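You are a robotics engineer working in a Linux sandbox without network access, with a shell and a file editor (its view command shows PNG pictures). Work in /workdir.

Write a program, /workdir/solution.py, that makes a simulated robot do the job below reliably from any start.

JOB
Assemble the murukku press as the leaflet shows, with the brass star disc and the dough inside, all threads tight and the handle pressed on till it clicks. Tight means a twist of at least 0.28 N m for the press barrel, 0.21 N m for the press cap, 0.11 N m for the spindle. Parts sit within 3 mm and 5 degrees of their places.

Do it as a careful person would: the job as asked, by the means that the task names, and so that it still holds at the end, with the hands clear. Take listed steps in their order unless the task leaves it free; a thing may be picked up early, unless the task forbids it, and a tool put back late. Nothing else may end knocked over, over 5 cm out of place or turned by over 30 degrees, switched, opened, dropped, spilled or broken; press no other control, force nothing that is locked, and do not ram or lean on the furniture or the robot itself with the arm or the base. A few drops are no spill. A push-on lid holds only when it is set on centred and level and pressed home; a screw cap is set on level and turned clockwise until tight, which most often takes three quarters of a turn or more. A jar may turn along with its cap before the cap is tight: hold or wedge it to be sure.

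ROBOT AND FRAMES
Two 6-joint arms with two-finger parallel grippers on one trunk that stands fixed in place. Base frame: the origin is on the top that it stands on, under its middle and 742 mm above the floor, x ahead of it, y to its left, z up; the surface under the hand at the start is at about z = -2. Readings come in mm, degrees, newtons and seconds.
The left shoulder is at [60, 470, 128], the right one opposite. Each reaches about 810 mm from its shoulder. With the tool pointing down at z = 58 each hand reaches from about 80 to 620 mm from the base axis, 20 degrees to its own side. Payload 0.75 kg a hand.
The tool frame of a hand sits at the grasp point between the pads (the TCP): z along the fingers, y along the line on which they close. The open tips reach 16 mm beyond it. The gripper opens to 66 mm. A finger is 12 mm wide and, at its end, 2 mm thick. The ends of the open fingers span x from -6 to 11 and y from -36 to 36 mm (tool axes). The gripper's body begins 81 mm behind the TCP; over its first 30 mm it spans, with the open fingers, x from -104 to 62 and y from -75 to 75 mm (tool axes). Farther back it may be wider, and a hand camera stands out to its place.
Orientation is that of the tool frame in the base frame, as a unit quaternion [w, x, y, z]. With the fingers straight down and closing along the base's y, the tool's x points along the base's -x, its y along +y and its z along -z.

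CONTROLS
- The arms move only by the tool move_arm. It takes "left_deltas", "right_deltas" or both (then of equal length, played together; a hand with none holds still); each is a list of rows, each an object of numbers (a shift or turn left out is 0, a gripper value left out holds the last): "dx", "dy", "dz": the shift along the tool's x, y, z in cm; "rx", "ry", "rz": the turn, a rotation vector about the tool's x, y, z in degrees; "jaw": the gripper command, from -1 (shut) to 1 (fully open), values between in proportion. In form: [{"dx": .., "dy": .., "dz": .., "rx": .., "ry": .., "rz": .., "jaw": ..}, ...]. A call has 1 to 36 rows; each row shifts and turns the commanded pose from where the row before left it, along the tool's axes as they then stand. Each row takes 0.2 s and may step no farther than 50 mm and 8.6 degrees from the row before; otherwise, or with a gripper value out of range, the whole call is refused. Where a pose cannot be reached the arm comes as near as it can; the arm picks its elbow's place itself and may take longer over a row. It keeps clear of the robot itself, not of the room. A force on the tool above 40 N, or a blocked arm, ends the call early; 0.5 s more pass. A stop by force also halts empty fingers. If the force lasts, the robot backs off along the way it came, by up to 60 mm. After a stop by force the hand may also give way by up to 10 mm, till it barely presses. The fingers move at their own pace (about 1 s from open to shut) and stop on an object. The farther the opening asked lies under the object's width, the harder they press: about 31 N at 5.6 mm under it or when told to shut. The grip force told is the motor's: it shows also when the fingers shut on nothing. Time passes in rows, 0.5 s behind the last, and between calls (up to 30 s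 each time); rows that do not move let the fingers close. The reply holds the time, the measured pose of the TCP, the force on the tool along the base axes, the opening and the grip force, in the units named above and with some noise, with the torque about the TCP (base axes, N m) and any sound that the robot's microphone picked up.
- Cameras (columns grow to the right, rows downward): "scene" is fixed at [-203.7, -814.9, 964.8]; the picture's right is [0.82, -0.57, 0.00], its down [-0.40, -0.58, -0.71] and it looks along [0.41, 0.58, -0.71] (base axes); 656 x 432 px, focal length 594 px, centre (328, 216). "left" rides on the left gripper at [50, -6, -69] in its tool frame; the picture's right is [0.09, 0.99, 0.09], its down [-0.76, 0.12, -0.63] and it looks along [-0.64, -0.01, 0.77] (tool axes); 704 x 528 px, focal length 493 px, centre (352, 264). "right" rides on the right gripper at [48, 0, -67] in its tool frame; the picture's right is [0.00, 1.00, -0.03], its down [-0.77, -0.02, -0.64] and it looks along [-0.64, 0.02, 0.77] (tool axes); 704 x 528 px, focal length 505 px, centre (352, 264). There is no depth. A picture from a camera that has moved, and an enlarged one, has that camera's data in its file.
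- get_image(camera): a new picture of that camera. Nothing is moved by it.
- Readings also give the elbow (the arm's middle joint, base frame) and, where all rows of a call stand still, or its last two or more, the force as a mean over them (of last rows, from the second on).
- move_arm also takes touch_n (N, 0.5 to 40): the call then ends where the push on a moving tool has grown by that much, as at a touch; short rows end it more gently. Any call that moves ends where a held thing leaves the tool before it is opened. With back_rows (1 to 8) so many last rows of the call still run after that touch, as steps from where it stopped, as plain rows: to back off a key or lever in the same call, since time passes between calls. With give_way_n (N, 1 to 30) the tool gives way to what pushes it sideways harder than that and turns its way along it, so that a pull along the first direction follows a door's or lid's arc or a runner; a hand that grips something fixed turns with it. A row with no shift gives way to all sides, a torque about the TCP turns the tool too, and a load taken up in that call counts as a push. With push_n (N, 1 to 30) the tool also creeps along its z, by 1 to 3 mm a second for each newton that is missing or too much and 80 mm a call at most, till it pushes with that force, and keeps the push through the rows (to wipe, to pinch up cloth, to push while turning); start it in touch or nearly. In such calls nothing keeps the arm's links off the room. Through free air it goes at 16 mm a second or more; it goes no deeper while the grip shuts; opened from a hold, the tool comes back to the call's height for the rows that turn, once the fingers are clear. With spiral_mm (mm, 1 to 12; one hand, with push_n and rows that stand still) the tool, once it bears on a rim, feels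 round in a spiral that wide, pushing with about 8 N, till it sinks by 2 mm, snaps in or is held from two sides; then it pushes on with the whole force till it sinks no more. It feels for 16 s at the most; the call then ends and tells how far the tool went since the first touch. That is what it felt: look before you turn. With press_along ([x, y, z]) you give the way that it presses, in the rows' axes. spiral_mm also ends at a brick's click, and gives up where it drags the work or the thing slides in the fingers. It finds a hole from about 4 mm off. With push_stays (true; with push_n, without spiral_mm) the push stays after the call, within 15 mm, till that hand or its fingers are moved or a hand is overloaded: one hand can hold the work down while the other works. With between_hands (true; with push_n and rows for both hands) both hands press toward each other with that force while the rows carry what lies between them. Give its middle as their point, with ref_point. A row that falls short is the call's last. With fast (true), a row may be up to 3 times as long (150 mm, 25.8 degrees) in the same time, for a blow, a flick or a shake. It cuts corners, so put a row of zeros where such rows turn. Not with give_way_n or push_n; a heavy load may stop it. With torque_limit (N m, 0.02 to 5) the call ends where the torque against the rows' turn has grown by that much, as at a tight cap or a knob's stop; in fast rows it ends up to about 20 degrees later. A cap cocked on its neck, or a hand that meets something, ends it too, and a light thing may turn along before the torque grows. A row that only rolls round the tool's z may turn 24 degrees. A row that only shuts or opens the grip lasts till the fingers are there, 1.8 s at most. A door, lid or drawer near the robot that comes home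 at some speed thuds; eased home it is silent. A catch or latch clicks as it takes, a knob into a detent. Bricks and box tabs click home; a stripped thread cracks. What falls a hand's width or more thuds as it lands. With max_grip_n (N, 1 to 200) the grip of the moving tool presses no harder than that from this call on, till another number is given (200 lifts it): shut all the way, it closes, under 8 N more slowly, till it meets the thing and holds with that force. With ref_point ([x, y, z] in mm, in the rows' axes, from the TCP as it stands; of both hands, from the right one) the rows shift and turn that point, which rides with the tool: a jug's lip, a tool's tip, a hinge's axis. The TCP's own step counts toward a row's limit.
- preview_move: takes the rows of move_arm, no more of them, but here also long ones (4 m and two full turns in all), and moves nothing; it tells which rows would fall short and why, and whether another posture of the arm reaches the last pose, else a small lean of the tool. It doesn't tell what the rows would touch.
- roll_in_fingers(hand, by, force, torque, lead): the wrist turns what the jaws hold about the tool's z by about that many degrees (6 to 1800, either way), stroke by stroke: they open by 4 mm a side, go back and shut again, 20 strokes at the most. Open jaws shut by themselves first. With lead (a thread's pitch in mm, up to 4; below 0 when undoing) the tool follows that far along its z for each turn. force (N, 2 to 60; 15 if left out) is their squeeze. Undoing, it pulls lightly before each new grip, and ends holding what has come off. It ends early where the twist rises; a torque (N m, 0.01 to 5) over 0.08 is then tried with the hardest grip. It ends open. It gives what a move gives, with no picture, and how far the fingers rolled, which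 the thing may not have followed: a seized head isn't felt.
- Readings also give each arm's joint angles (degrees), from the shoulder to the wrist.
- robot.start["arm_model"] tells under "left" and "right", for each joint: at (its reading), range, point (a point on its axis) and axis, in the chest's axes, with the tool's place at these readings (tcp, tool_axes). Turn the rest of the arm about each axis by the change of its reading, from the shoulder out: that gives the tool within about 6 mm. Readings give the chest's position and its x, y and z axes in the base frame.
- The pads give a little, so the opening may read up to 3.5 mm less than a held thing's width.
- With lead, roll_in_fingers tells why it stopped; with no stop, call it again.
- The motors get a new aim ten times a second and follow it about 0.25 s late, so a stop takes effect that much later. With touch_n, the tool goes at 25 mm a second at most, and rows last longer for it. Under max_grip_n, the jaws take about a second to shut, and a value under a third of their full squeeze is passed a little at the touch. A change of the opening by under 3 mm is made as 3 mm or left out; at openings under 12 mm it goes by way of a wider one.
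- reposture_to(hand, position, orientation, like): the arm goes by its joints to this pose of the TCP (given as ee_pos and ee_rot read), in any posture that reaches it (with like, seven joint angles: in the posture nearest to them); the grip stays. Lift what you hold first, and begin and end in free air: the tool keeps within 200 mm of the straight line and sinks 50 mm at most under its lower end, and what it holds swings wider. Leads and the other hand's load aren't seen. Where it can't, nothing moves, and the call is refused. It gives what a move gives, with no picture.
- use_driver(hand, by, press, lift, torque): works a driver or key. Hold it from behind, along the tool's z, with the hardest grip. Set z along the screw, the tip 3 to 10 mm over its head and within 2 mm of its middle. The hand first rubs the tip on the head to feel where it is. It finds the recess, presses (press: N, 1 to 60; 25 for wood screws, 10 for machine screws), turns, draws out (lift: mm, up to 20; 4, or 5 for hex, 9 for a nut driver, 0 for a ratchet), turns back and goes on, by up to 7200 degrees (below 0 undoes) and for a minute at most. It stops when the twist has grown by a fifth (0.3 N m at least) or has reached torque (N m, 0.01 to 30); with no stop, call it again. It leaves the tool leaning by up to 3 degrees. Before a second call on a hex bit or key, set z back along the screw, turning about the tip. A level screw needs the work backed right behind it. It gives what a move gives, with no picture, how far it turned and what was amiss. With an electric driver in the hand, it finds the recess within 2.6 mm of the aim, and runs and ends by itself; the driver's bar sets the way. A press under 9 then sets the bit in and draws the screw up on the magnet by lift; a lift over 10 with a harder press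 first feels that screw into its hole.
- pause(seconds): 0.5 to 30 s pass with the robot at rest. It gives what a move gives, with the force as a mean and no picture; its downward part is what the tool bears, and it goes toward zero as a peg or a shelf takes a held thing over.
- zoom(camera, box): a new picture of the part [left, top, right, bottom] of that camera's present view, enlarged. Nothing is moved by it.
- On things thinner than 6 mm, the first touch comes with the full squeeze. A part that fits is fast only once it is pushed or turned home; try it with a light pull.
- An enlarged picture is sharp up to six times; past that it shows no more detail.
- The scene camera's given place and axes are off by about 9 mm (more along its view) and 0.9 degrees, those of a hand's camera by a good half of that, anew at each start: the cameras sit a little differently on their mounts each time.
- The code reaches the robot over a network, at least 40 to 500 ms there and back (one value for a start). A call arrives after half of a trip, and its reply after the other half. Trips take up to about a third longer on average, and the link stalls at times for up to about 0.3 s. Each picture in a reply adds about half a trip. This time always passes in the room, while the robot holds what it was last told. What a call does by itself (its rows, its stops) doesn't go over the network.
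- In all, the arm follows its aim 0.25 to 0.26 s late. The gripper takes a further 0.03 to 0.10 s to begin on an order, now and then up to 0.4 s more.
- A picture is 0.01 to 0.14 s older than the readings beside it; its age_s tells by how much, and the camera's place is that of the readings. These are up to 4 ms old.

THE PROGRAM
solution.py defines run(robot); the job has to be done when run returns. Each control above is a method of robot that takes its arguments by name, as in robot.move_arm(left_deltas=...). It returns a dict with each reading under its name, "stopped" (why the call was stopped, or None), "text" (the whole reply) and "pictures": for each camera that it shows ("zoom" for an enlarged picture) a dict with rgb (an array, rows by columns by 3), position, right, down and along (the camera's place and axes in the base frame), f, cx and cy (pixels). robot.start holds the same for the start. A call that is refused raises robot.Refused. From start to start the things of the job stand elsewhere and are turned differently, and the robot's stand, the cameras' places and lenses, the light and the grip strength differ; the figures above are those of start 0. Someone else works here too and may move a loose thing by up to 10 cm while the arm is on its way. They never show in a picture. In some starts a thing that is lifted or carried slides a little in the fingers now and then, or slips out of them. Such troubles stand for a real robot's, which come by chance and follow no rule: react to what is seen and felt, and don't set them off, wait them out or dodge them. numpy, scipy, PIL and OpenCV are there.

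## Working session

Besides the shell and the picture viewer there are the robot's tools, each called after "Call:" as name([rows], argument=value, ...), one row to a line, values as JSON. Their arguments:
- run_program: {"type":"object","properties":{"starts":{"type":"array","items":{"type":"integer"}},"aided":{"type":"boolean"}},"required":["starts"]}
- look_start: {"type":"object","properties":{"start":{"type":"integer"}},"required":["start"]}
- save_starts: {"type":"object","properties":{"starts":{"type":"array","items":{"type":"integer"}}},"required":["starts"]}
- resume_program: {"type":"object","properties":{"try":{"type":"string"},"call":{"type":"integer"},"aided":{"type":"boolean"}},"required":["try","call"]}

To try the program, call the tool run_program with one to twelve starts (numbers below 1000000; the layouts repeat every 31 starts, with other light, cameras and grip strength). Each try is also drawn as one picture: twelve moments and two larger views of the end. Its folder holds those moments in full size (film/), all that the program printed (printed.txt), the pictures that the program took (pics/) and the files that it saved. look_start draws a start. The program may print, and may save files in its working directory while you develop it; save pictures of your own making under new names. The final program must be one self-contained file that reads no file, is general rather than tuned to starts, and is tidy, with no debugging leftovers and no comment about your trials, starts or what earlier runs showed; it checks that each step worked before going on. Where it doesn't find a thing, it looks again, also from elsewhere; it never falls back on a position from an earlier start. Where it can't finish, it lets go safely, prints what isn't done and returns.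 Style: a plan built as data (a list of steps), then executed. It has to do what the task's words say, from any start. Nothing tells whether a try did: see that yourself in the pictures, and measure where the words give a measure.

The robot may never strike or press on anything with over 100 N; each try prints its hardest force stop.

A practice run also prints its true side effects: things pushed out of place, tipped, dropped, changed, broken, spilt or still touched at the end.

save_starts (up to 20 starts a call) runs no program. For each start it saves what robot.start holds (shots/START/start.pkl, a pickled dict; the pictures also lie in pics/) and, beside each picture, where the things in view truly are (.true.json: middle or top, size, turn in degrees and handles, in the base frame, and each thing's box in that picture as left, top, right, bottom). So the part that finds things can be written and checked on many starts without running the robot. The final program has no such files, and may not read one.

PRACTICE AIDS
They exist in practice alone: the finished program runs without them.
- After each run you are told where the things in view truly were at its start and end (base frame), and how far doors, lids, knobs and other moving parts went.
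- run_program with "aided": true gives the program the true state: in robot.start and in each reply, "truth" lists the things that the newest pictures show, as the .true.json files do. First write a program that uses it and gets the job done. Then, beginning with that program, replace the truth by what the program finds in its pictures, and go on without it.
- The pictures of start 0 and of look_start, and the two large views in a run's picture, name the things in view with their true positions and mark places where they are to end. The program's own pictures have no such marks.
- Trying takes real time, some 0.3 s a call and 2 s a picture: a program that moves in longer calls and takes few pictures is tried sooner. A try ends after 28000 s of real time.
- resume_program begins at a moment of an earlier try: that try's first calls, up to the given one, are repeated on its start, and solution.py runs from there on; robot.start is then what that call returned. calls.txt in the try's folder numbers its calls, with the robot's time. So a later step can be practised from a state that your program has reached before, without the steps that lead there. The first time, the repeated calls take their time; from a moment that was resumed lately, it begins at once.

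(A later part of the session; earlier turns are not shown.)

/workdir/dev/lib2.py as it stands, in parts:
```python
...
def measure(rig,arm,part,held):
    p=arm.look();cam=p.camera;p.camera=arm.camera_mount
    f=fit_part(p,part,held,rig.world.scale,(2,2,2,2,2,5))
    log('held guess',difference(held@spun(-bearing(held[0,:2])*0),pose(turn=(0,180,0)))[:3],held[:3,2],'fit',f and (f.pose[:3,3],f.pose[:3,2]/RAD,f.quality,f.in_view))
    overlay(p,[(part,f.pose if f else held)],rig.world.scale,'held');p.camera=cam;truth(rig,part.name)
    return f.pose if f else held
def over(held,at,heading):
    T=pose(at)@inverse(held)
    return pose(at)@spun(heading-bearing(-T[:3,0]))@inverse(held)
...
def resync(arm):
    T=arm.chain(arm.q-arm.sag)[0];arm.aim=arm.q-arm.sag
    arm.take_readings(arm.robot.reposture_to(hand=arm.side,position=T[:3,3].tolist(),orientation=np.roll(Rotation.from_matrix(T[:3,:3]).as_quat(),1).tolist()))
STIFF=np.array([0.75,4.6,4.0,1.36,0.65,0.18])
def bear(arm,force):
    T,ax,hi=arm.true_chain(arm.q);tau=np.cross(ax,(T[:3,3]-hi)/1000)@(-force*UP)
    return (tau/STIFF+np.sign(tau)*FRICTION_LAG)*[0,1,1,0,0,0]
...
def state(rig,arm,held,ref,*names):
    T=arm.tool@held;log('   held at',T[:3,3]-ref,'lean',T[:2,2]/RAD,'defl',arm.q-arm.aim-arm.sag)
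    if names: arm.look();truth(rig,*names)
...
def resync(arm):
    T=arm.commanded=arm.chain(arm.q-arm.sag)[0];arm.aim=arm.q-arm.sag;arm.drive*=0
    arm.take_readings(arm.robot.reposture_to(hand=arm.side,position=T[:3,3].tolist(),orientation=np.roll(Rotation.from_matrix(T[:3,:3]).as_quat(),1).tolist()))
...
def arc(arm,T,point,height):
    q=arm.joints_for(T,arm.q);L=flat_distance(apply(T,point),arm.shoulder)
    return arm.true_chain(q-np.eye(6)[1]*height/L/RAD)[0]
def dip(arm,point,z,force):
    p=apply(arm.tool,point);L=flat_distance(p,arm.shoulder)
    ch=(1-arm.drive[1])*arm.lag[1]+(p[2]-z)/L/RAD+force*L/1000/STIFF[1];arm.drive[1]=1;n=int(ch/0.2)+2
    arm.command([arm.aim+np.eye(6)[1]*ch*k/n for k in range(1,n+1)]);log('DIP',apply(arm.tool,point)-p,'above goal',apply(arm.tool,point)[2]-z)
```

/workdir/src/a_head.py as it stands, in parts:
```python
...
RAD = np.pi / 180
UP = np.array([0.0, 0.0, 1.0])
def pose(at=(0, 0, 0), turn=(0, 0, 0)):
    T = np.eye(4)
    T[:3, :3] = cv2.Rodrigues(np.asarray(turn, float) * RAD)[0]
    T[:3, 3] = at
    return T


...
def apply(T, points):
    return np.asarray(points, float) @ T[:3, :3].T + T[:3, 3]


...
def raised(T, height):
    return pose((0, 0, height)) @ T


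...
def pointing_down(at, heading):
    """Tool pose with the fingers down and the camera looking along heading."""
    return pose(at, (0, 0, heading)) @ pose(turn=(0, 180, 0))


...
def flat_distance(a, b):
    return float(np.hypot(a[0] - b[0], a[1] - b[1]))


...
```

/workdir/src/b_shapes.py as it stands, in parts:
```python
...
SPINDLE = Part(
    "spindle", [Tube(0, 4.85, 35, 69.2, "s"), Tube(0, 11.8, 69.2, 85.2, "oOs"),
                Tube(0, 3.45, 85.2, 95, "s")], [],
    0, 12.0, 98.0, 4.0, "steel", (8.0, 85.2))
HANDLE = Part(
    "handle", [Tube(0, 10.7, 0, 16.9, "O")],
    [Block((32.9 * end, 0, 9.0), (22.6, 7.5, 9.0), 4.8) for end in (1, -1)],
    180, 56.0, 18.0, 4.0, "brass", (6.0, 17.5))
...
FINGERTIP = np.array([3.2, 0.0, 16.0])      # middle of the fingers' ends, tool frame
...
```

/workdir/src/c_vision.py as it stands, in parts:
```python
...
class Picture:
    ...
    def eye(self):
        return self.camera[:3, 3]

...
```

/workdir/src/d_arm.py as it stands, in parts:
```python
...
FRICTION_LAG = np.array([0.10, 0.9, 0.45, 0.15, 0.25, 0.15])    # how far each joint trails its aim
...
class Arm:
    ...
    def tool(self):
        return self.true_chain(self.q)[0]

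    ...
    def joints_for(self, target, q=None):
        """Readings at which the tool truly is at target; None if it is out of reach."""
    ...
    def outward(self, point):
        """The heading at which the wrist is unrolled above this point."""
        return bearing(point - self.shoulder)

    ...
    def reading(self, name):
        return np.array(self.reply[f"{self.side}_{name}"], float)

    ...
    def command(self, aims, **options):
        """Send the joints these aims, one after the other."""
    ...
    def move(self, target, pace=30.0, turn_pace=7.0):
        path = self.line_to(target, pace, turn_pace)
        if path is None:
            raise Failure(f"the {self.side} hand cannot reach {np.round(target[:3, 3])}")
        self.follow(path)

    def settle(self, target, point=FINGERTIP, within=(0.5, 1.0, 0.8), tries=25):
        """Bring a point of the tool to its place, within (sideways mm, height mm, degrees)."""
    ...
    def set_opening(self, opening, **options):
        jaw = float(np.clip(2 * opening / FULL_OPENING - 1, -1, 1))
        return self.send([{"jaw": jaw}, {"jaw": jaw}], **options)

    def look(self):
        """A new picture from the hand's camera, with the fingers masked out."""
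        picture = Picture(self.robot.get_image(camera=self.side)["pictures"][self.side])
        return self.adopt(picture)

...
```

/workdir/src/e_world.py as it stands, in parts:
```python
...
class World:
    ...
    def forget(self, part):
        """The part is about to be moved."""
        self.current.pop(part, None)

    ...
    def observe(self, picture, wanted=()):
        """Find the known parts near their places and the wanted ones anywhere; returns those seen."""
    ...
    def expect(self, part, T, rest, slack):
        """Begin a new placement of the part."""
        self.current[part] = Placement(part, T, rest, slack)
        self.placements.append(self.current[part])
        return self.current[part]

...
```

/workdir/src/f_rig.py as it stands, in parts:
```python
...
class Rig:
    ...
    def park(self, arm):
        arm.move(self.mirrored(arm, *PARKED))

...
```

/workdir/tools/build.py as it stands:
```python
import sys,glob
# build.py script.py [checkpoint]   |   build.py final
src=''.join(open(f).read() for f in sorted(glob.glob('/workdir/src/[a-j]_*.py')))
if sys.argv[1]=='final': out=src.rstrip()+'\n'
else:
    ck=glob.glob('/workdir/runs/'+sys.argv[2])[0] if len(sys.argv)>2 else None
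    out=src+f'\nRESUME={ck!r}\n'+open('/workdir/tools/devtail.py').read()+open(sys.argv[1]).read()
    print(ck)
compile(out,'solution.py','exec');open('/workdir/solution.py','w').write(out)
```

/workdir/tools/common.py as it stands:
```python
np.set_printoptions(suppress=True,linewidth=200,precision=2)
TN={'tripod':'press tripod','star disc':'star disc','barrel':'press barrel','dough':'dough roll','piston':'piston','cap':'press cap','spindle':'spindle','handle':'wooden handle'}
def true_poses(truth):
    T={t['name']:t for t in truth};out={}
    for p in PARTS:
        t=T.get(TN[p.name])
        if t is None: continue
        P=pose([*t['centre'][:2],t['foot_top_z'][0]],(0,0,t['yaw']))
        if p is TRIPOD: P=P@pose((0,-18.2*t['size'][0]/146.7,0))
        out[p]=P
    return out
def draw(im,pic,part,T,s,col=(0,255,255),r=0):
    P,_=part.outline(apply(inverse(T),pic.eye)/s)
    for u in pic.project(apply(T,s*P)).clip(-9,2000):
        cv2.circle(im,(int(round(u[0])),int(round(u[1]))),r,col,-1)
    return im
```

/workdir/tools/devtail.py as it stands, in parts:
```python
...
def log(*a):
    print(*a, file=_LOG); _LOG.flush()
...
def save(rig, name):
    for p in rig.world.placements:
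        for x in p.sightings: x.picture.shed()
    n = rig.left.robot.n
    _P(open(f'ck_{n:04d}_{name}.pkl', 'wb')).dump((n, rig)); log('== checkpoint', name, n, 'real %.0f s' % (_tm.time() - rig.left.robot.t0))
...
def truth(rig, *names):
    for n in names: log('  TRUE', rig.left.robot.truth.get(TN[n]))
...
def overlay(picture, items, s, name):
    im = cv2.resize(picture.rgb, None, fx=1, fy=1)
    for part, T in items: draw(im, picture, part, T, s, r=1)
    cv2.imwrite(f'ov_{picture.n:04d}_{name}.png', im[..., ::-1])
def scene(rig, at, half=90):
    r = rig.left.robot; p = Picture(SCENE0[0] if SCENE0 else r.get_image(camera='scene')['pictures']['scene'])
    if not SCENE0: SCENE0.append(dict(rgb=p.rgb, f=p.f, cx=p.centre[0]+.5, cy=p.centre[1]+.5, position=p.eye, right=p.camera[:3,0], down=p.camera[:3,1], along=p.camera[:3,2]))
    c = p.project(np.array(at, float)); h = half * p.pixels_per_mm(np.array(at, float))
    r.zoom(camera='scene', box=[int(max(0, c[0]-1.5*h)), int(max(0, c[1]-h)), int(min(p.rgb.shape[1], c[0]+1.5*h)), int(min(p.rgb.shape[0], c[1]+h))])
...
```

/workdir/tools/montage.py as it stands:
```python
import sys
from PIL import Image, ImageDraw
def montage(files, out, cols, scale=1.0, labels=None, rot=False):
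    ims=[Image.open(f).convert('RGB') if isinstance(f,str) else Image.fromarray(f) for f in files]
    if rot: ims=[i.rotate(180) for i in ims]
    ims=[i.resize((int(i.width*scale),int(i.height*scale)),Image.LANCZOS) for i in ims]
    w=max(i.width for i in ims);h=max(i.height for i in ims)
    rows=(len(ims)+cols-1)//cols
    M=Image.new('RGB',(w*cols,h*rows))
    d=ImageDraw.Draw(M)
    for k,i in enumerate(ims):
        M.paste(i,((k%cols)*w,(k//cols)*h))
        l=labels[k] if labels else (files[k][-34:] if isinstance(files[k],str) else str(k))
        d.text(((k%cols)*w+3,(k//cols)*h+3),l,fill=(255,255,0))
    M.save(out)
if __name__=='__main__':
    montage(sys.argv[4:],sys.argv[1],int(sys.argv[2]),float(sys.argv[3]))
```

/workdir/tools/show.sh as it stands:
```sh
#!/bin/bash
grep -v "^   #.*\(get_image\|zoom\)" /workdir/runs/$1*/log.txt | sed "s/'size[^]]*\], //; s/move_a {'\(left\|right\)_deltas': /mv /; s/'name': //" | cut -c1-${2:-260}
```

View /workdir/tmp/m.png

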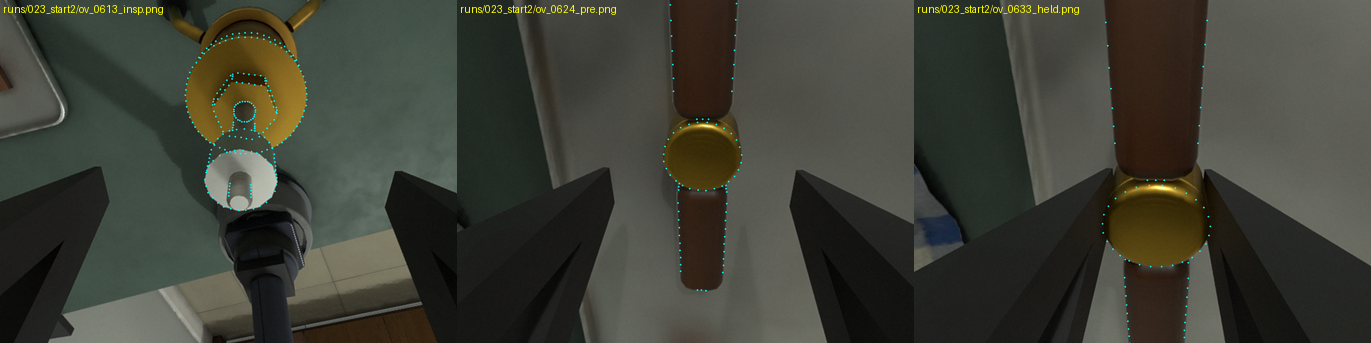

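```bash
cd /workdir && cat dev/lib2.py - > dev/s11.py <<'EOF'
def script(rig):
    W=rig.world;s=W.scale;arm=rig.right;held=rig.held
    top=apply(W.current[SPINDLE].pose,98*s*UP);h=arm.outward(top)
    T=over(held,top,h);arm.move(pose((0,0,T[2,3]+12-arm.tool[2,3]))@arm.tool);held=measure(rig,arm,HANDLE,held);T=over(held,top,h)
    arm.move(raised(T,14));arm.move(arc(arm,T,held[:3,3],4),5)
    arm.settle(arc(arm,T,held[:3,3],3),held[:3,3],(0.6,1.5,0.8));rig.held=held;save(rig,'hover')
    dip(arm,held[:3,3],top[2]-4,3);state(rig,arm,held,top,'handle','spindle');save(rig,'dipped')
    q0=arm.q.copy()
    for f in(5,9,13,17,21,25,29):
        q=arm.joints_for(raised(T,apply(arm.tool,held[:3,3])[2]-top[2]),arm.q)
        a=q-arm.sag+bear(arm,f);r=arm.command([(arm.aim+a)/2,a,a,a]);log('F',f,arm.reading('contact_force'));state(rig,arm,held,top,'handle')
        if 'click' in r['text']: log({k:v for k,v in r.items() if 'sound' in k or 'hear' in k});break
    truth(rig,'spindle','tripod');save(rig,'pressed')
EOF
python tools/build.py dev/s11.py '023*/ck_0633*'
```

```text
/workdir/runs/023_start2/ck_0633_handleheld.pkl
```

Call:
resume_program(try="023_start2", call=633, aided=true)

```text
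start 2: the program ran to its end; ended at 916 s after 25 calls; force stops 1, the hardest at 40 N; side effects: press spindle is still touched; press handle is still touched; picture: runs/024_start2/film.png
truly, at the start (base frame, mm): press tripod middle [351.0, -43.0, 29.0], turned -161.0 degrees; star disc middle [242.0, 211.0, 5.0], turned 101.0 degrees; dough roll middle [367.0, 288.0, 24.0], turned 29.0 degrees; piston middle [285.0, -291.0, 7.0], turned 103.0 degrees; press barrel middle [366.0, 183.0, 37.0], turned -47.0 degrees; press cap middle [419.0, -227.0, 9.0], turned 124.0 degrees; spindle middle [458.0, -344.0, 44.0], turned -40.0 degrees; wooden handle middle [320.0, -383.0, 4.0], turned -164.0 degrees; disc tray middle [315.0, 259.0, -2.0], turned -93.0 degrees; noodle disc middle [243.0, 313.0, 5.0], turned -93.0 degrees; murukku press leaflet middle [604.0, 23.0, 124.0], turned -84.0 degrees; spindle tray middle [373.0, -309.0, 8.0], turned -76.0 degrees
truly, at the end (base frame, mm): press tripod middle [171.0, -33.0, 29.0], turned 79.0 degrees; press barrel middle [188.0, -37.0, 101.0], turned 13.0 degrees; press cap middle [188.0, -37.0, 150.0], turned -85.0 degrees; spindle middle [188.0, -37.0, 188.0], turned -134.0 degrees; wooden handle middle [189.0, -33.0, 241.0], turned -91.0 degrees; noodle disc middle [243.0, 313.0, 5.0], turned -93.0 degrees; disc tray middle [315.0, 259.0, -2.0], turned -93.0 degrees; spindle tray middle [372.0, -309.0, 8.0], turned -76.0 degrees; murukku press leaflet middle [604.0, 23.0, 124.0], turned -84.0 degrees
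```

```bash
cd /workdir && bash tools/show.sh 024 250 | grep -v "^   #.*g[0-9.]*  $" 
```

```text
held guess [ 3.51  0.01 18.13] [-0.02  0.   -1.  ] fit (array([ 3.84,  0.02, 17.86]), array([ -1.36,   0.21, -57.28]), 0.9807692307692307, 0.6582278481012658)
  TRUE {'wooden handle', 'centre': [316.0, -381.0, 257.0], 'yaw': -164.0, 'tilt': 0, 'foot_top_z': [248.0, 266.0]}
  settled True 5 calls, miss [-0.5   0.08 -0.4   0.12 -0.05  0.32] sag [-0.16  1.33  0.78  0.09  0.15 -0.2 ]
== checkpoint hover 642 real 13 s
DIP [ 0.96  3.09 -2.69] above goal 3.9031489960870545
   held at [ 0.26  2.47 -0.1 ] lean [-0.07 -0.15] defl [ 0.17 -1.39 -0.69  0.03  0.16  0.12]
  TRUE {'wooden handle', 'centre': [189.0, -33.0, 245.0], 'yaw': -107.0, 'tilt': 1, 'foot_top_z': [235.0, 255.0]}
  TRUE {'spindle', 'centre': [188.0, -37.0, 188.0], 'yaw': -136.0, 'tilt': 0, 'foot_top_z': [139.0, 236.0]}
== checkpoint dipped 644 real 17 s
F 5 [ 6.1 16.2 21.4]
   held at [ 0.34  2.48 -0.32] lean [-0.13 -0.15] defl [ 0.09 -0.96 -1.46 -0.08  0.01  0.21]
  TRUE {'wooden handle', 'centre': [189.0, -33.0, 245.0], 'yaw': -107.0, 'tilt': 0, 'foot_top_z': [236.0, 254.0]}
F 9 [-2.3 -7.1  8.2]
   held at [ 0.35  2.54 -0.5 ] lean [-0.15 -0.27] defl [ 0.08 -1.45 -1.62 -0.08 -0.15  0.21]
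  TRUE {'wooden handle', 'centre': [189.0, -33.0, 245.0], 'yaw': -107.0, 'tilt': 1, 'foot_top_z': [236.0, 254.0]}
F 13 [ 3.9 12.6 21.4]
   held at [ 0.47  2.87 -2.21] lean [-0.18 -0.25] defl [ 0.09 -1.85 -1.63 -0.11 -0.44  0.21]
  TRUE {'wooden handle', 'centre': [189.0, -32.0, 244.0], 'yaw': -106.0, 'tilt': 8, 'foot_top_z': [228.0, 261.0]}
F 17 [ 0.6 -0.2 11.8]
   held at [  0.34   0.81 -10.06] lean [0.05 0.74] defl [ 0.06 -2.1  -0.96 -0.17 -0.54  0.2 ]
  TRUE {'wooden handle', 'centre': [190.0, -32.0, 240.0], 'yaw': -92.0, 'tilt': 31, 'foot_top_z': [204.0, 277.0]}
F 21 [ 5.5 16.1 30.6]
   held at [  0.62   0.05 -14.95] lean [-0.2   0.46] defl [ 0.08 -2.8  -1.35 -0.33 -0.47  0.2 ]
  TRUE {'wooden handle', 'centre': [190.0, -33.0, 240.0], 'yaw': -91.0, 'tilt': 29, 'foot_top_z': [205.0, 276.0]}
   #655 t914 mv 4} p[192.8, -37.8, 239.4] F[1.2, 4.9, 4.8] M[-0.31, -0.07, -0.01] o19.7 g29.4 STOP:stopped in row 3 (right hand): the force on the tool passed its limit at 40 N (the readings are from after the stop); the commanded pose is now the mea
F 25 [1.2 4.9 4.8]
   held at [  0.49   0.18 -14.94] lean [-0.4  -0.25] defl [ 0.16 -1.33 -0.78 -0.09 -0.15  0.2 ]
  TRUE {'wooden handle', 'centre': [190.0, -33.0, 241.0], 'yaw': -91.0, 'tilt': 28, 'foot_top_z': [206.0, 275.0]}
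   #657 t915 mv 4} p[192.9, -38.0, 239.5] F[-1.7, -3.5, 16.0] M[0.18, -0.49, -0.01] o19.7 g29.9  ['stops so far: 1, the hardest at 40 N']
F 29 [-1.7 -3.5 16. ]
   held at [  0.57  -0.02 -14.87] lean [-0.37 -0.22] defl [ 0.07 -4.04 -2.25 -0.3  -0.45  0.2 ]
  TRUE {'wooden handle', 'centre': [189.0, -33.0, 241.0], 'yaw': -91.0, 'tilt': 28, 'foot_top_z': [206.0, 275.0]}
  TRUE {'spindle', 'centre': [188.0, -37.0, 188.0], 'yaw': -134.0, 'tilt': 0, 'foot_top_z': [139.0, 236.0]}
  TRUE {'press tripod', 'centre': [171.0, -33.0, 29.0], 'yaw': 79.0, 'tilt': 0, 'foot_top_z': [-9.0, 67.0]}
== checkpoint pressed 658 real 41 s
```

```bash
cd /workdir && cat >> dev/lib2.py <<'EOF'
def dip(arm,point,z,force):
    p=apply(arm.tool,point);L=flat_distance(p,arm.shoulder);q=arm.q
    drive=np.array([0,1,0.5,0,0,0.]);ch=(drive-arm.drive)*arm.lag;arm.drive=drive;a=arm.aim+ch
    d=(p[2]-z)/L/RAD+force*L/1000/STIFF[1];n=int(d/0.2)+1
    arm.command([arm.aim+ch/2]+[a+np.eye(6)[1]*d*k/n for k in range(0,n+1)]);log('DIP',apply(arm.tool,point)-p,'above goal',apply(arm.tool,point)[2]-z,'dq',arm.q-q)
EOF
cat dev/lib2.py - > dev/s11.py <<'EOF'
def script(rig):
    W=rig.world;s=W.scale;arm=rig.right;held=rig.held
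    top=apply(W.current[SPINDLE].pose,98*s*UP);h=arm.outward(top);T=over(held,top,h)
    for k in range(4):
        state(rig,arm,held,top,'handle')
        dip(arm,held[:3,3],top[2]-3,2);state(rig,arm,held,top,'handle')
        if apply(arm.tool,held[:3,3])[2]<top[2]-2: break
        arm.move(arc(arm,T,held[:3,3],3),5);arm.settle(arc(arm,T,held[:3,3],2.5),held[:3,3],(0.6,1.5,0.8))
    else: return
    dip(arm,held[:3,3],top[2]-7,2);state(rig,arm,held,top,'handle')
    save(rig,'dipped')
    for f in(5,9,13,17,21,25):
        q=arm.joints_for(raised(T,apply(arm.tool,held[:3,3])[2]-top[2]),arm.q)
        a=q-arm.sag+bear(arm,f);r=arm.command([(arm.aim+a)/2,a,a,a]);log('F',f,arm.reading('contact_force'));state(rig,arm,held,top,'handle')
        if 'click' in r['text']: log({k:v for k,v in r.items() if 'sound' in k or 'hear' in k});break
    truth(rig,'spindle','tripod');save(rig,'pressed')
EOF
python tools/build.py dev/s11.py '024*/ck_0642*'
```

```text
/workdir/runs/024_start2/ck_0642_hover.pkl
```

Call:
resume_program(try="024_start2", call=642, aided=true)

```text
start 2: the program ran to its end; ended at 921 s after 23 calls; force stops 1, the hardest at 40 N; side effects: press handle is still touched; picture: runs/025_start2/film.png
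truly, at the start (base frame, mm): press tripod middle [351.0, -43.0, 29.0], turned -161.0 degrees; star disc middle [242.0, 211.0, 5.0], turned 101.0 degrees; dough roll middle [367.0, 288.0, 24.0], turned 29.0 degrees; piston middle [285.0, -291.0, 7.0], turned 103.0 degrees; press barrel middle [366.0, 183.0, 37.0], turned -47.0 degrees; press cap middle [419.0, -227.0, 9.0], turned 124.0 degrees; spindle middle [458.0, -344.0, 44.0], turned -40.0 degrees; wooden handle middle [320.0, -383.0, 4.0], turned -164.0 degrees; disc tray middle [315.0, 259.0, -2.0], turned -93.0 degrees; noodle disc middle [243.0, 313.0, 5.0], turned -93.0 degrees; murukku press leaflet middle [604.0, 23.0, 124.0], turned -84.0 degrees; spindle tray middle [373.0, -309.0, 8.0], turned -76.0 degrees
truly, at the end (base frame, mm): press tripod middle [171.0, -33.0, 29.0], turned 79.0 degrees; press barrel middle [188.0, -37.0, 101.0], turned 14.0 degrees; press cap middle [188.0, -37.0, 150.0], turned -84.0 degrees; spindle middle [188.0, -37.0, 188.0], turned -136.0 degrees; wooden handle middle [188.0, -37.0, 234.0], turned -107.0 degrees; noodle disc middle [243.0, 313.0, 5.0], turned -93.0 degrees; disc tray middle [315.0, 259.0, -2.0], turned -93.0 degrees; spindle tray middle [372.0, -309.0, 8.0], turned -76.0 degrees; murukku press leaflet middle [604.0, 23.0, 124.0], turned -84.0 degrees
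```

```bash
cd /workdir && bash tools/show.sh 025 250 | grep -v "^   #.*g[0-9.]*  $" 
```

```text
   held at [-0.7  -0.63  2.59] lean [-0.15 -0.48] defl [ 0.17 -0.96  0.34  0.05 -0.21  0.12]
  TRUE {'wooden handle', 'centre': [188.0, -36.0, 248.0], 'yaw': -107.0, 'tilt': 2, 'foot_top_z': [237.0, 258.0]}
DIP [ 0.07  0.19 -3.71] above goal 1.8829669947595846 dq [ 0.03  0.6  -0.2  -0.07  0.39  0.01]
   held at [-0.64 -0.44 -1.12] lean [0.01 0.29] defl [ 0.09 -1.57 -0.32 -0.05 -0.07  0.  ]
  TRUE {'wooden handle', 'centre': [188.0, -36.0, 244.0], 'yaw': -107.0, 'tilt': 1, 'foot_top_z': [234.0, 253.0]}
  settled True 2 calls, miss [-0.44 -0.33 -0.84  0.1  -0.14  0.08] sag [-0.12  1.41  0.42  0.07 -0.11  0.06]
   held at [-0.61 -0.91  1.65] lean [-0.23 -0.4 ] defl [ 0.23  1.13 -0.47 -0.15  0.1   0.16]
  TRUE {'wooden handle', 'centre': [188.0, -37.0, 247.0], 'yaw': -107.0, 'tilt': 2, 'foot_top_z': [236.0, 257.0]}
DIP [-0.08  0.01 -6.69] above goal -2.038007648088893 dq [ 0.03  0.47  0.59 -0.04 -0.18  0.01]
   held at [-0.68 -0.9  -5.04] lean [-0.01  0.44] defl [ 0.11 -1.34  0.36 -0.12 -0.19  0.04]
  TRUE {'wooden handle', 'centre': [188.0, -37.0, 240.0], 'yaw': -107.0, 'tilt': 1, 'foot_top_z': [231.0, 250.0]}
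DIP [ 0.54  0.35 -1.75] above goal 0.2163088260533641 dq [-0.05  0.24 -0.04 -0.    0.01 -0.02]
   held at [-0.14 -0.55 -6.78] lean [0.05 0.66] defl [ 0.06 -1.54  0.32 -0.12 -0.18  0.02]
  TRUE {'wooden handle', 'centre': [188.0, -36.0, 238.0], 'yaw': -107.0, 'tilt': 0, 'foot_top_z': [229.0, 248.0]}
== checkpoint dipped 653 real 14 s
F 5 [ 4.8 16.6 18.9]
   held at [ -0.43  -1.11 -10.92] lean [0.12 0.88] defl [ 0.08 -1.07 -0.52 -0.14  0.25 -0.01]
  TRUE {'wooden handle', 'centre': [188.0, -37.0, 234.0], 'yaw': -107.0, 'tilt': 0, 'foot_top_z': [225.0, 243.0]}
F 9 [ 4.  14.8 24.5]
   held at [ -0.41  -1.26 -11.15] lean [-0.02  0.36] defl [ 0.06 -1.81 -1.04 -0.12  0.29 -0.01]
  TRUE {'wooden handle', 'centre': [188.0, -37.0, 234.0], 'yaw': -107.0, 'tilt': 0, 'foot_top_z': [225.0, 243.0]}
F 13 [ 4.5 12.1 24.9]
   held at [ -0.31  -1.58 -12.27] lean [-0.08  0.27] defl [ 0.05 -2.41 -0.86 -0.15 -0.1  -0.02]
  TRUE {'wooden handle', 'centre': [188.0, -37.0, 234.0], 'yaw': -107.0, 'tilt': 0, 'foot_top_z': [225.0, 243.0]}
F 17 [ 4.3 11.4 28.4]
   held at [ -0.51  -1.92 -15.05] lean [-0.08  0.36] defl [ 0.08 -2.88 -0.73 -0.18 -0.37 -0.01]
  TRUE {'wooden handle', 'centre': [188.0, -37.0, 234.0], 'yaw': -107.0, 'tilt': 0, 'foot_top_z': [225.0, 243.0]}
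F 21 [ 5.  14.5 33.1]
   held at [ -0.48  -1.98 -15.05] lean [-0.18  0.18] defl [ 0.09 -3.35 -1.45 -0.23 -0.07 -0.  ]
  TRUE {'wooden handle', 'centre': [188.0, -37.0, 234.0], 'yaw': -107.0, 'tilt': 0, 'foot_top_z': [225.0, 243.0]}
   #664 t921 mv 4} p[191.8, -39.6, 239.4] F[3.5, 13.1, 12.5] M[-0.44, 0.15, -0.02] o20.6 g30.3 STOP:stopped in row 3 (right hand): the force on the tool passed its limit at 40 N (the readings are from after the stop); the commanded pose is now the me
F 25 [ 3.5 13.1 12.5]
   held at [ -0.57  -1.73 -14.99] lean [-0.18  0.05] defl [ 0.12 -1.41 -0.42 -0.07  0.11 -0.06]
  TRUE {'wooden handle', 'centre': [188.0, -37.0, 234.0], 'yaw': -107.0, 'tilt': 0, 'foot_top_z': [225.0, 243.0]}
  TRUE {'spindle', 'centre': [188.0, -37.0, 188.0], 'yaw': -136.0, 'tilt': 0, 'foot_top_z': [140.0, 236.0]}
  TRUE {'press tripod', 'centre': [171.0, -33.0, 29.0], 'yaw': 79.0, 'tilt': 0, 'foot_top_z': [-9.0, 67.0]}
== checkpoint pressed 665 real 47 s
```

```bash
cd /workdir && cat dev/lib2.py - > dev/s12.py <<'EOF'
def script(rig):
    W=rig.world;s=W.scale;arm=rig.right
    top=apply(W.current[SPINDLE].pose,98*s*UP);h=arm.outward(top)
    arm.set_opening(50);arm.move(raised(arm.tool,35),10);resync(arm)
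    W.forget(SPINDLE);W.expect(HANDLE,pose(top-11*UP,(0,0,h)),top[2]-11-W.table,(2,1));arm.set_opening(66)
    p=arm.look();W.observe(p);overlay(p,[(x.part,x.pose) for x in W.current.values()],s,'insp');log(W.current[HANDLE].at-top);truth(rig,'handle')
    arm.set_opening(0);hub=top+7*UP;T=pointing_down(hub,h)@pose(-FINGERTIP)
    arm.move(arc(arm,T,FINGERTIP,5),5);arm.settle(arc(arm,T,FINGERTIP,3),FINGERTIP,(0.8,1.5,0.8));save(rig,'hover')
    dip(arm,FINGERTIP,hub[2]-1,3);ft=pose(FINGERTIP,(0,180,0))
    for f in(5,8,11,14,17,20,23,26,29):
        q=arm.joints_for(raised(T,apply(arm.tool,FINGERTIP)[2]-hub[2]),arm.q)
        a=q-arm.sag+bear(arm,f);a[2]-=FRICTION_LAG[2];r=arm.command([(arm.aim+a)/2,a,a,a]);log('F',f,arm.reading('contact_force'));state(rig,arm,ft,hub)
        if 'click' in r['text'] or r['stopped']: log(r['text'],list(r));break
    arm.look();truth(rig,'handle','spindle','tripod');save(rig,'pressed')
    arm.move(raised(arm.tool,30),5);rig.park(arm);scene(rig,top-100*UP,150)
EOF
python tools/build.py dev/s12.py '025*/ck_0665*'
```

```text
/workdir/runs/025_start2/ck_0665_pressed.pkl
```

Call:
resume_program(try="025_start2", call=665, aided=true)

```text
start 2: the program ran to its end; ended at 953 s after 22 calls; force stops 2, the hardest at 40 N; side effects: none; picture: runs/026_start2/film.png
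truly, at the start (base frame, mm): press tripod middle [351.0, -43.0, 29.0], turned -161.0 degrees; star disc middle [242.0, 211.0, 5.0], turned 101.0 degrees; dough roll middle [367.0, 288.0, 24.0], turned 29.0 degrees; piston middle [285.0, -291.0, 7.0], turned 103.0 degrees; press barrel middle [366.0, 183.0, 37.0], turned -47.0 degrees; press cap middle [419.0, -227.0, 9.0], turned 124.0 degrees; spindle middle [458.0, -344.0, 44.0], turned -40.0 degrees; wooden handle middle [320.0, -383.0, 4.0], turned -164.0 degrees; disc tray middle [315.0, 259.0, -2.0], turned -93.0 degrees; noodle disc middle [243.0, 313.0, 5.0], turned -93.0 degrees; murukku press leaflet middle [604.0, 23.0, 124.0], turned -84.0 degrees; spindle tray middle [373.0, -309.0, 8.0], turned -76.0 degrees
truly, at the end (base frame, mm): press tripod middle [171.0, -34.0, 29.0], turned 79.0 degrees; press barrel middle [188.0, -37.0, 101.0], turned 14.0 degrees; press cap middle [188.0, -37.0, 150.0], turned -84.0 degrees; spindle middle [188.0, -37.0, 188.0], turned -136.0 degrees; noodle disc middle [243.0, 313.0, 5.0], turned -93.0 degrees; disc tray middle [315.0, 259.0, -2.0], turned -93.0 degrees; spindle tray middle [372.0, -309.0, 8.0], turned -76.0 degrees; napkin middle [359.0, -570.0, 14.0], its own corners [[359.0, -552.0, -8.0], [357.0, -671.0, 0.0], [395.0, -684.0, -8.0], [426.0, -448.0, -8.0]], 30% lying open
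```

```bash
cd /workdir && bash tools/show.sh 026 400 | grep -v "^   #.*g[0-9.]*  $" | grep -v "^left_\|^right_\|^chest"; python tools/montage.py tmp/m.png 2 0.8 runs/026*/ov*insp.png $(ls runs/026*/pics/*zoom.png | tail -1)
```

```text
   #666 t923 mv 2} p[192.2, -39.2, 238.7] F[4.0, 11.4, 7.2] M[-0.34, 0.1, -0.02] o49.6 g0.0  ['stops so far: 1, the hardest at 40 N']
   #667 t925 mv 6} p[191.4, -41.1, 284.4] F[-5.7, -18.8, -11.5] M[0.3, -0.07, 0.02] o49.6 g0.0  ['stops so far: 1, the hardest at 40 N']
   #668 t926 repost {'hand': 'right'} p[191.4, -41.1, 284.5] F[0.5, -1.7, -0.2] M[0.19, -0.06, 0.02] o49.6 g0.1  ['stops so far: 1, the hardest at 40 N']
   #669 t927 mv 2} p[191.5, -40.3, 281.7] F[3.9, 12.9, 10.1] M[-0.33, 0.14, 0.05] o65.8 g0.0  ['stops so far: 1, the hardest at 40 N']
  seen handle:0.99/0.9 | cost 188.7 s 0.983 table -7.6 new [] slack [ 0.    0.   -0.01  0.   -0.    0.  ] 0.5s
[ -0.41  -1.06 -10.52]
  TRUE {'wooden handle', 'centre': [188.0, -37.0, 234.0], 'yaw': -107.0, 'tilt': 0, 'foot_top_z': [226.0, 243.0]}
   #671 t930 mv 2} p[191.5, -40.3, 281.7] F[2.7, 10.0, 7.0] M[-0.12, 0.02, 0.05] o0.0 g20.7  ['stops so far: 1, the hardest at 40 N']
   #672 t932 mv 6} p[192.0, -38.4, 258.1] F[-1.7, -7.0, 1.0] M[-0.11, 0.03, 0.04] o0.0 g20.3  ['stops so far: 1, the hardest at 40 N']
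   #673 t933 mv 2} p[191.8, -38.8, 264.1] F[2.2, 6.9, -2.7] M[0.09, -0.02, 0.02] o0.0 g20.9  ['stops so far: 1, the hardest at 40 N']
   #674 t934 mv 2} p[191.8, -38.2, 261.4] F[0.5, 2.8, 6.9] M[-0.28, 0.11, 0.03] o0.0 g21.0  ['stops so far: 1, the hardest at 40 N']
  settled True 2 calls, miss [-0.15  0.71 -1.03  0.06  0.02  0.1 ] sag [-0.12  1.31  0.19  0.1  -0.12 -0.04]
== checkpoint hover 674 real 10 s
   #675 t936 mv 6} p[192.3, -37.1, 258.2] F[-0.1, -0.5, 6.6] M[-0.08, 0.06, -0.01] o0.0 g20.2  ['stops so far: 1, the hardest at 40 N']
DIP [ 0.46  0.96 -3.22] above goal -0.2619924358814103 dq [ 0.    0.42 -0.03 -0.05 -0.03 -0.  ]
   #676 t937 mv 4} p[192.3, -37.2, 258.0] F[3.2, 9.2, 13.7] M[0.22, -0.02, 0.07] o0.0 g20.4  ['stops so far: 1, the hardest at 40 N']
F 5 [ 3.2  9.2 13.7]
   held at [ 0.07  0.74 -1.52] lean [-0.02  0.01] defl [ 0.03 -1.22 -0.59 -0.02  0.05 -0.07]
   #677 t939 mv 4} p[192.3, -37.3, 257.9] F[4.3, 12.7, 20.2] M[0.09, 0.01, 0.01] o0.0 g20.2  ['stops so far: 1, the hardest at 40 N']
F 8 [ 4.3 12.7 20.2]
   held at [ 0.08  0.71 -1.6 ] lean [-0.05 -0.1 ] defl [ 0.02 -1.62 -0.68 -0.01 -0.09 -0.07]
   #678 t940 mv 4} p[192.2, -37.6, 257.9] F[3.1, 15.7, 23.8] M[-0.12, 0.04, -0.02] o0.0 g20.6  ['stops so far: 1, the hardest at 40 N']
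F 11 [ 3.1 15.7 23.8]
   held at [ 0.01  0.46 -1.6 ] lean [-0.13 -0.33] defl [ 0.03 -2.23 -0.44 -0.03 -0.48 -0.07]
   #679 t942 mv 4} p[192.2, -37.5, 257.8] F[4.2, 14.0, 26.3] M[-0.24, 0.13, 0.04] o0.0 g20.8  ['stops so far: 1, the hardest at 40 N']
F 14 [ 4.2 14.  26.3]
   held at [ 0.    0.55 -1.69] lean [-0.13 -0.33] defl [ 0.03 -2.51 -0.66 -0.03 -0.49 -0.07]
   #680 t943 mv 4} p[192.2, -37.3, 257.0] F[5.3, 14.8, 28.0] M[-0.31, 0.16, 0.07] o0.0 g20.8  ['heard: snap', 'stops so far: 1, the hardest at 40 N']
F 17 [ 5.3 14.8 28. ]
   held at [-0.01  0.83 -2.51] lean [-0.14 -0.32] defl [ 0.05 -2.78 -0.79 -0.05 -0.61 -0.06]
   #681 t944 mv 4} p[192.0, -37.6, 257.1] F[-2.7, -10.3, 11.3] M[0.65, -0.19, -0.03] o0.0 g20.6  ['stops so far: 1, the hardest at 40 N']
F 20 [ -2.7 -10.3  11.3]
   held at [-0.2   0.49 -2.38] lean [-0.13 -0.18] defl [ 0.08 -2.98 -1.34 -0.08 -0.24 -0.06]
   #682 t946 mv 4} p[193.1, -37.7, 257.1] F[3.0, 8.2, 8.2] M[-0.38, 0.08, 0.0] o0.3 g0.5 STOP:stopped in row 4 (right hand): the force on the tool passed its limit at 40 N (the readings are from after the stop); the commanded pose is now the measured one ['stops so far: 2, the hardest at 40 N', 'stopped in row 4 (right hand): the force on the tool passed its limit at 40 N (the readings are from af
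F 23 [3.  8.2 8.2]
   held at [ 0.94  0.5  -2.36] lean [-0.24 -0.35] defl [ 0.12 -1.31 -0.19 -0.1   0.12  0.04]
time: 945.9
right joints allow a turn about the tool's z of: [170.0, -170.0]
stops so far: 2, the hardest at 40 N
stopped in row 4 (right hand): the force on the tool passed its limit at 40 N (the readings are from after the stop); the commanded pose is now the measured one ['stopped', 'text', 'time', 'left_ee_pos', 'left_ee_rot', 'left_contact_force', 'left_mean force', 'left_ft_torque', 'left_opening', 'left_grip_force', 'left_joint angles', 'left_elbow', 'right_ee_pos', 'right_ee_rot', 'right_contact_force
  TRUE {'wooden handle', 'centre': [188.0, -37.0, 233.0], 'yaw': -107.0, 'tilt': 0, 'foot_top_z': [224.0, 242.0]}
  TRUE {'spindle', 'centre': [188.0, -37.0, 188.0], 'yaw': -136.0, 'tilt': 0, 'foot_top_z': [140.0, 236.0]}
  TRUE {'press tripod', 'centre': [171.0, -34.0, 29.0], 'yaw': 79.0, 'tilt': 0, 'foot_top_z': [-9.0, 67.0]}
== checkpoint pressed 683 real 30 s
   #684 t949 mv 9} p[192.4, -38.9, 294.5] F[-5.9, -22.2, -15.6] M[0.33, -0.07, 0.04] o0.0 g0.0  ['stops so far: 2, the hardest at 40 N']
   #685 t952 mv 13} p[231.8, -347.8, 214.2] F[7.3, 6.5, 5.8] M[-0.28, 0.25, -0.06] o0.0 g0.0  ['stops so far: 2, the hardest at 40 N']
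```

View /workdir/tmp/m.png

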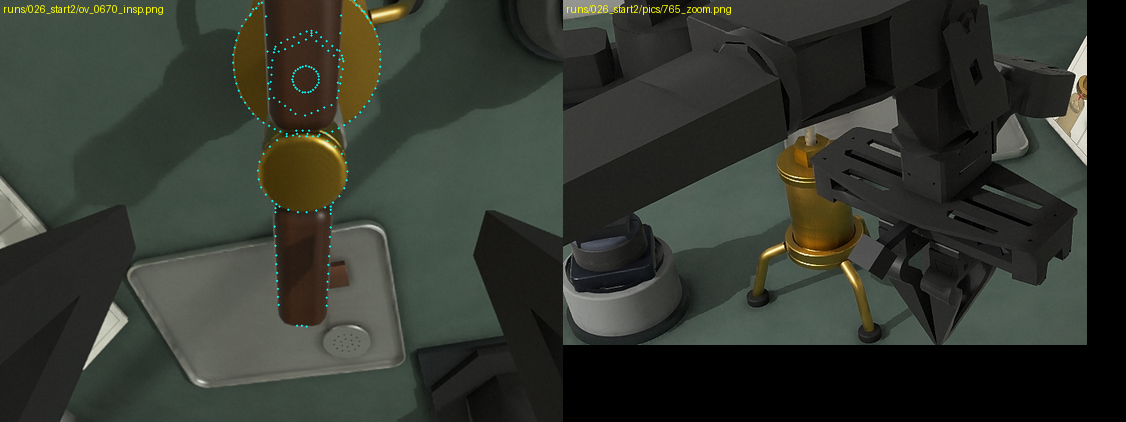

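```bash
cd /workdir && cat tools/lib.py tools/truths.py; sed -n 1,32p tools/layouts.py | cut -c1-220; cat dev/s1.py | tail -17 | cut -c1-220; ls runs | tr '\n' ' '
```

```text
import os
os.environ['OMP_NUM_THREADS']='1';os.environ['OPENBLAS_NUM_THREADS']='1'
import sys,glob,pickle,time,json
sys.path.insert(0,'/workdir/tools')
from montage import montage
for _f in sorted(glob.glob('/workdir/src/[a-j]_*.py')): exec(compile(open(_f).read(),_f,'exec'))
exec(open('/workdir/tools/common.py').read())
import json,glob
def truth_of(st):
    tr={}
    for f in glob.glob(f'/workdir/shots/{st}/pics/*.true.json'):
        j=json.load(open(f)); j=j if isinstance(j,list) else j.get('things',j)
        for t in j: tr[t['name']]=t
    return tr
exec(open('/workdir/src/kin0.py').read())
import json,cv2,sys
sys.path.insert(0,'tools');from montage import montage
ims=[]
for s in range(31):
    T={}
    for ss in(s,s+31):
      for c in ['scene','left','right']:
        try:
            for t in json.load(open(f'shots/{ss}/pics/000_{c}.true.json'))['things']: T[t['name']]=t
        except FileNotFoundError: pass
    im=np.full((270,400,3),40,np.uint8);k=.4
    px=lambda p:(int(200-p[1]*k),int(250-p[0]*k))
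    sc=T['press tripod']['size'][0]/146.7
    for n,t in T.items():
        if 'size' not in t: continue
        c=np.array(t['centre']);R=Rz(t['yaw'])
        if n=='press tripod':
            c=c+R@[0,-18.3*sc,0];cv2.circle(im,px(c),int(36*sc*k),(255,200,0),1);tc=c
            for a in(90,210,330): cv2.circle(im,px(c+R@Rz(a)@[73*sc,0,0]),4,(255,200,0),-1)
        elif t['size'][0]==t['size'][1]: cv2.circle(im,px(c),int(t['size'][0]/2*k),(255,255,255) if n=='spindle' else (200,160,0),-1)
        else: cv2.polylines(im,[np.array([px(c+R@(np.array([a,b,0])*t['size'])/2) for a,b in((1,1),(1,-1),(-1,-1),(-1,1))])],True,(200,200,200))
    z=T['press tripod']['foot_top_z'][0]
    rr=np.sqrt(591**2-(243*sc+19+z+72)**2);rl=np.sqrt(591**2-(157*sc+5+z+72)**2)
    cv2.circle(im,px([60,-470]),int(rr*k),(255,80,80),1);cv2.circle(im,px([60,470]),int(rl*k),(80,160,255),1);cv2.circle(im,px([0,0]),20,(150,150,150),-1)
    ims.append(im[:,30:370])
    extra=[n for n in T if n not in('press tripod','star disc','dough roll','piston','press barrel','press cap','spindle','wooden handle','disc tray','noodle disc','spindle tray','murukku press leaflet')]
    if extra: print(s,[(n,T[n]['centre']) for n in extra])
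montage(ims,'tmp/m.png',6)
L=pickle.load(open('runs/005_start11/log.pkl','rb'))
print(sorted([(o['left_joint angles'][3],o['left_joint angles'][5]) for o in L])[:6])
print([o['text'][:300] for o in L if o['left_joint angles'][3]<15][:2])
def script(rig):
    rig.survey(); report(rig); save(rig,'survey')
    W=rig.world;s=W.scale;tri=W.current[TRIPOD];arm=rig.right
    yaw=bearing(tri.pose[:3,0]);out=arm.outward(tri.at)
    b,h=min(((yaw+l+60,yaw+l+60+e) for l in LEGS for e in(90,-90)),key=lambda x:abs(wrapped(x[1]-out-20)))
    grip=pointing_down(tri.at+32.5*s*toward(b)+(76.5*s-8)*UP,h)@pose(-FINGERTIP)
    arm.set_opening(24)
    arm.move(raised(grip,60));W.observe(arm.look())
    grip=pointing_down(tri.at+32.5*s*toward(b)+(76.5*s-8)*UP,h)@pose(-FINGERTIP)
    arm.move(raised(grip,20),10);log(difference(arm.tool,raised(grip,20)))
    arm.move(grip,8);log(difference(arm.tool,grip));arm.settle(grip);W.observe(arm.look())
    arm.set_opening(0);arm.look();rel=inverse(arm.tool)@tri.pose;save(rig,'gripped')
    arm.move(raised(arm.tool,25),8);arm.look();truth(rig,'tripod');arm.take_readings(arm.robot.pause(seconds=1))
    goal=pose((190,-35,W.table),(0,0,yaw))@inverse(rel)
    arm.move(raised(goal,25),15);arm.look();truth(rig,'tripod');arm.robot.get_image(camera='scene')
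    arm.move(goal,5);arm.set_opening(24);arm.move(raised(arm.tool,70),10);W.forget(TRIPOD);W.observe(arm.look(),[TRIPOD]);report(rig)
    rig.park(arm);save(rig,'moved')
003_start2 003_start6 004_start2 005_start11 005_start2 006_start2 007_start2 008_start2 009_start2 010_start2 011_start2 012_start2 013_start2 014_start2 015_start2 016_start2 016_start3 016_start4 016_start5 017_start2 017_start4 018_start4 019_start4 020_start2 021_start2 022_start2 023_start2 024_start2 025_start2 026_start2 
```

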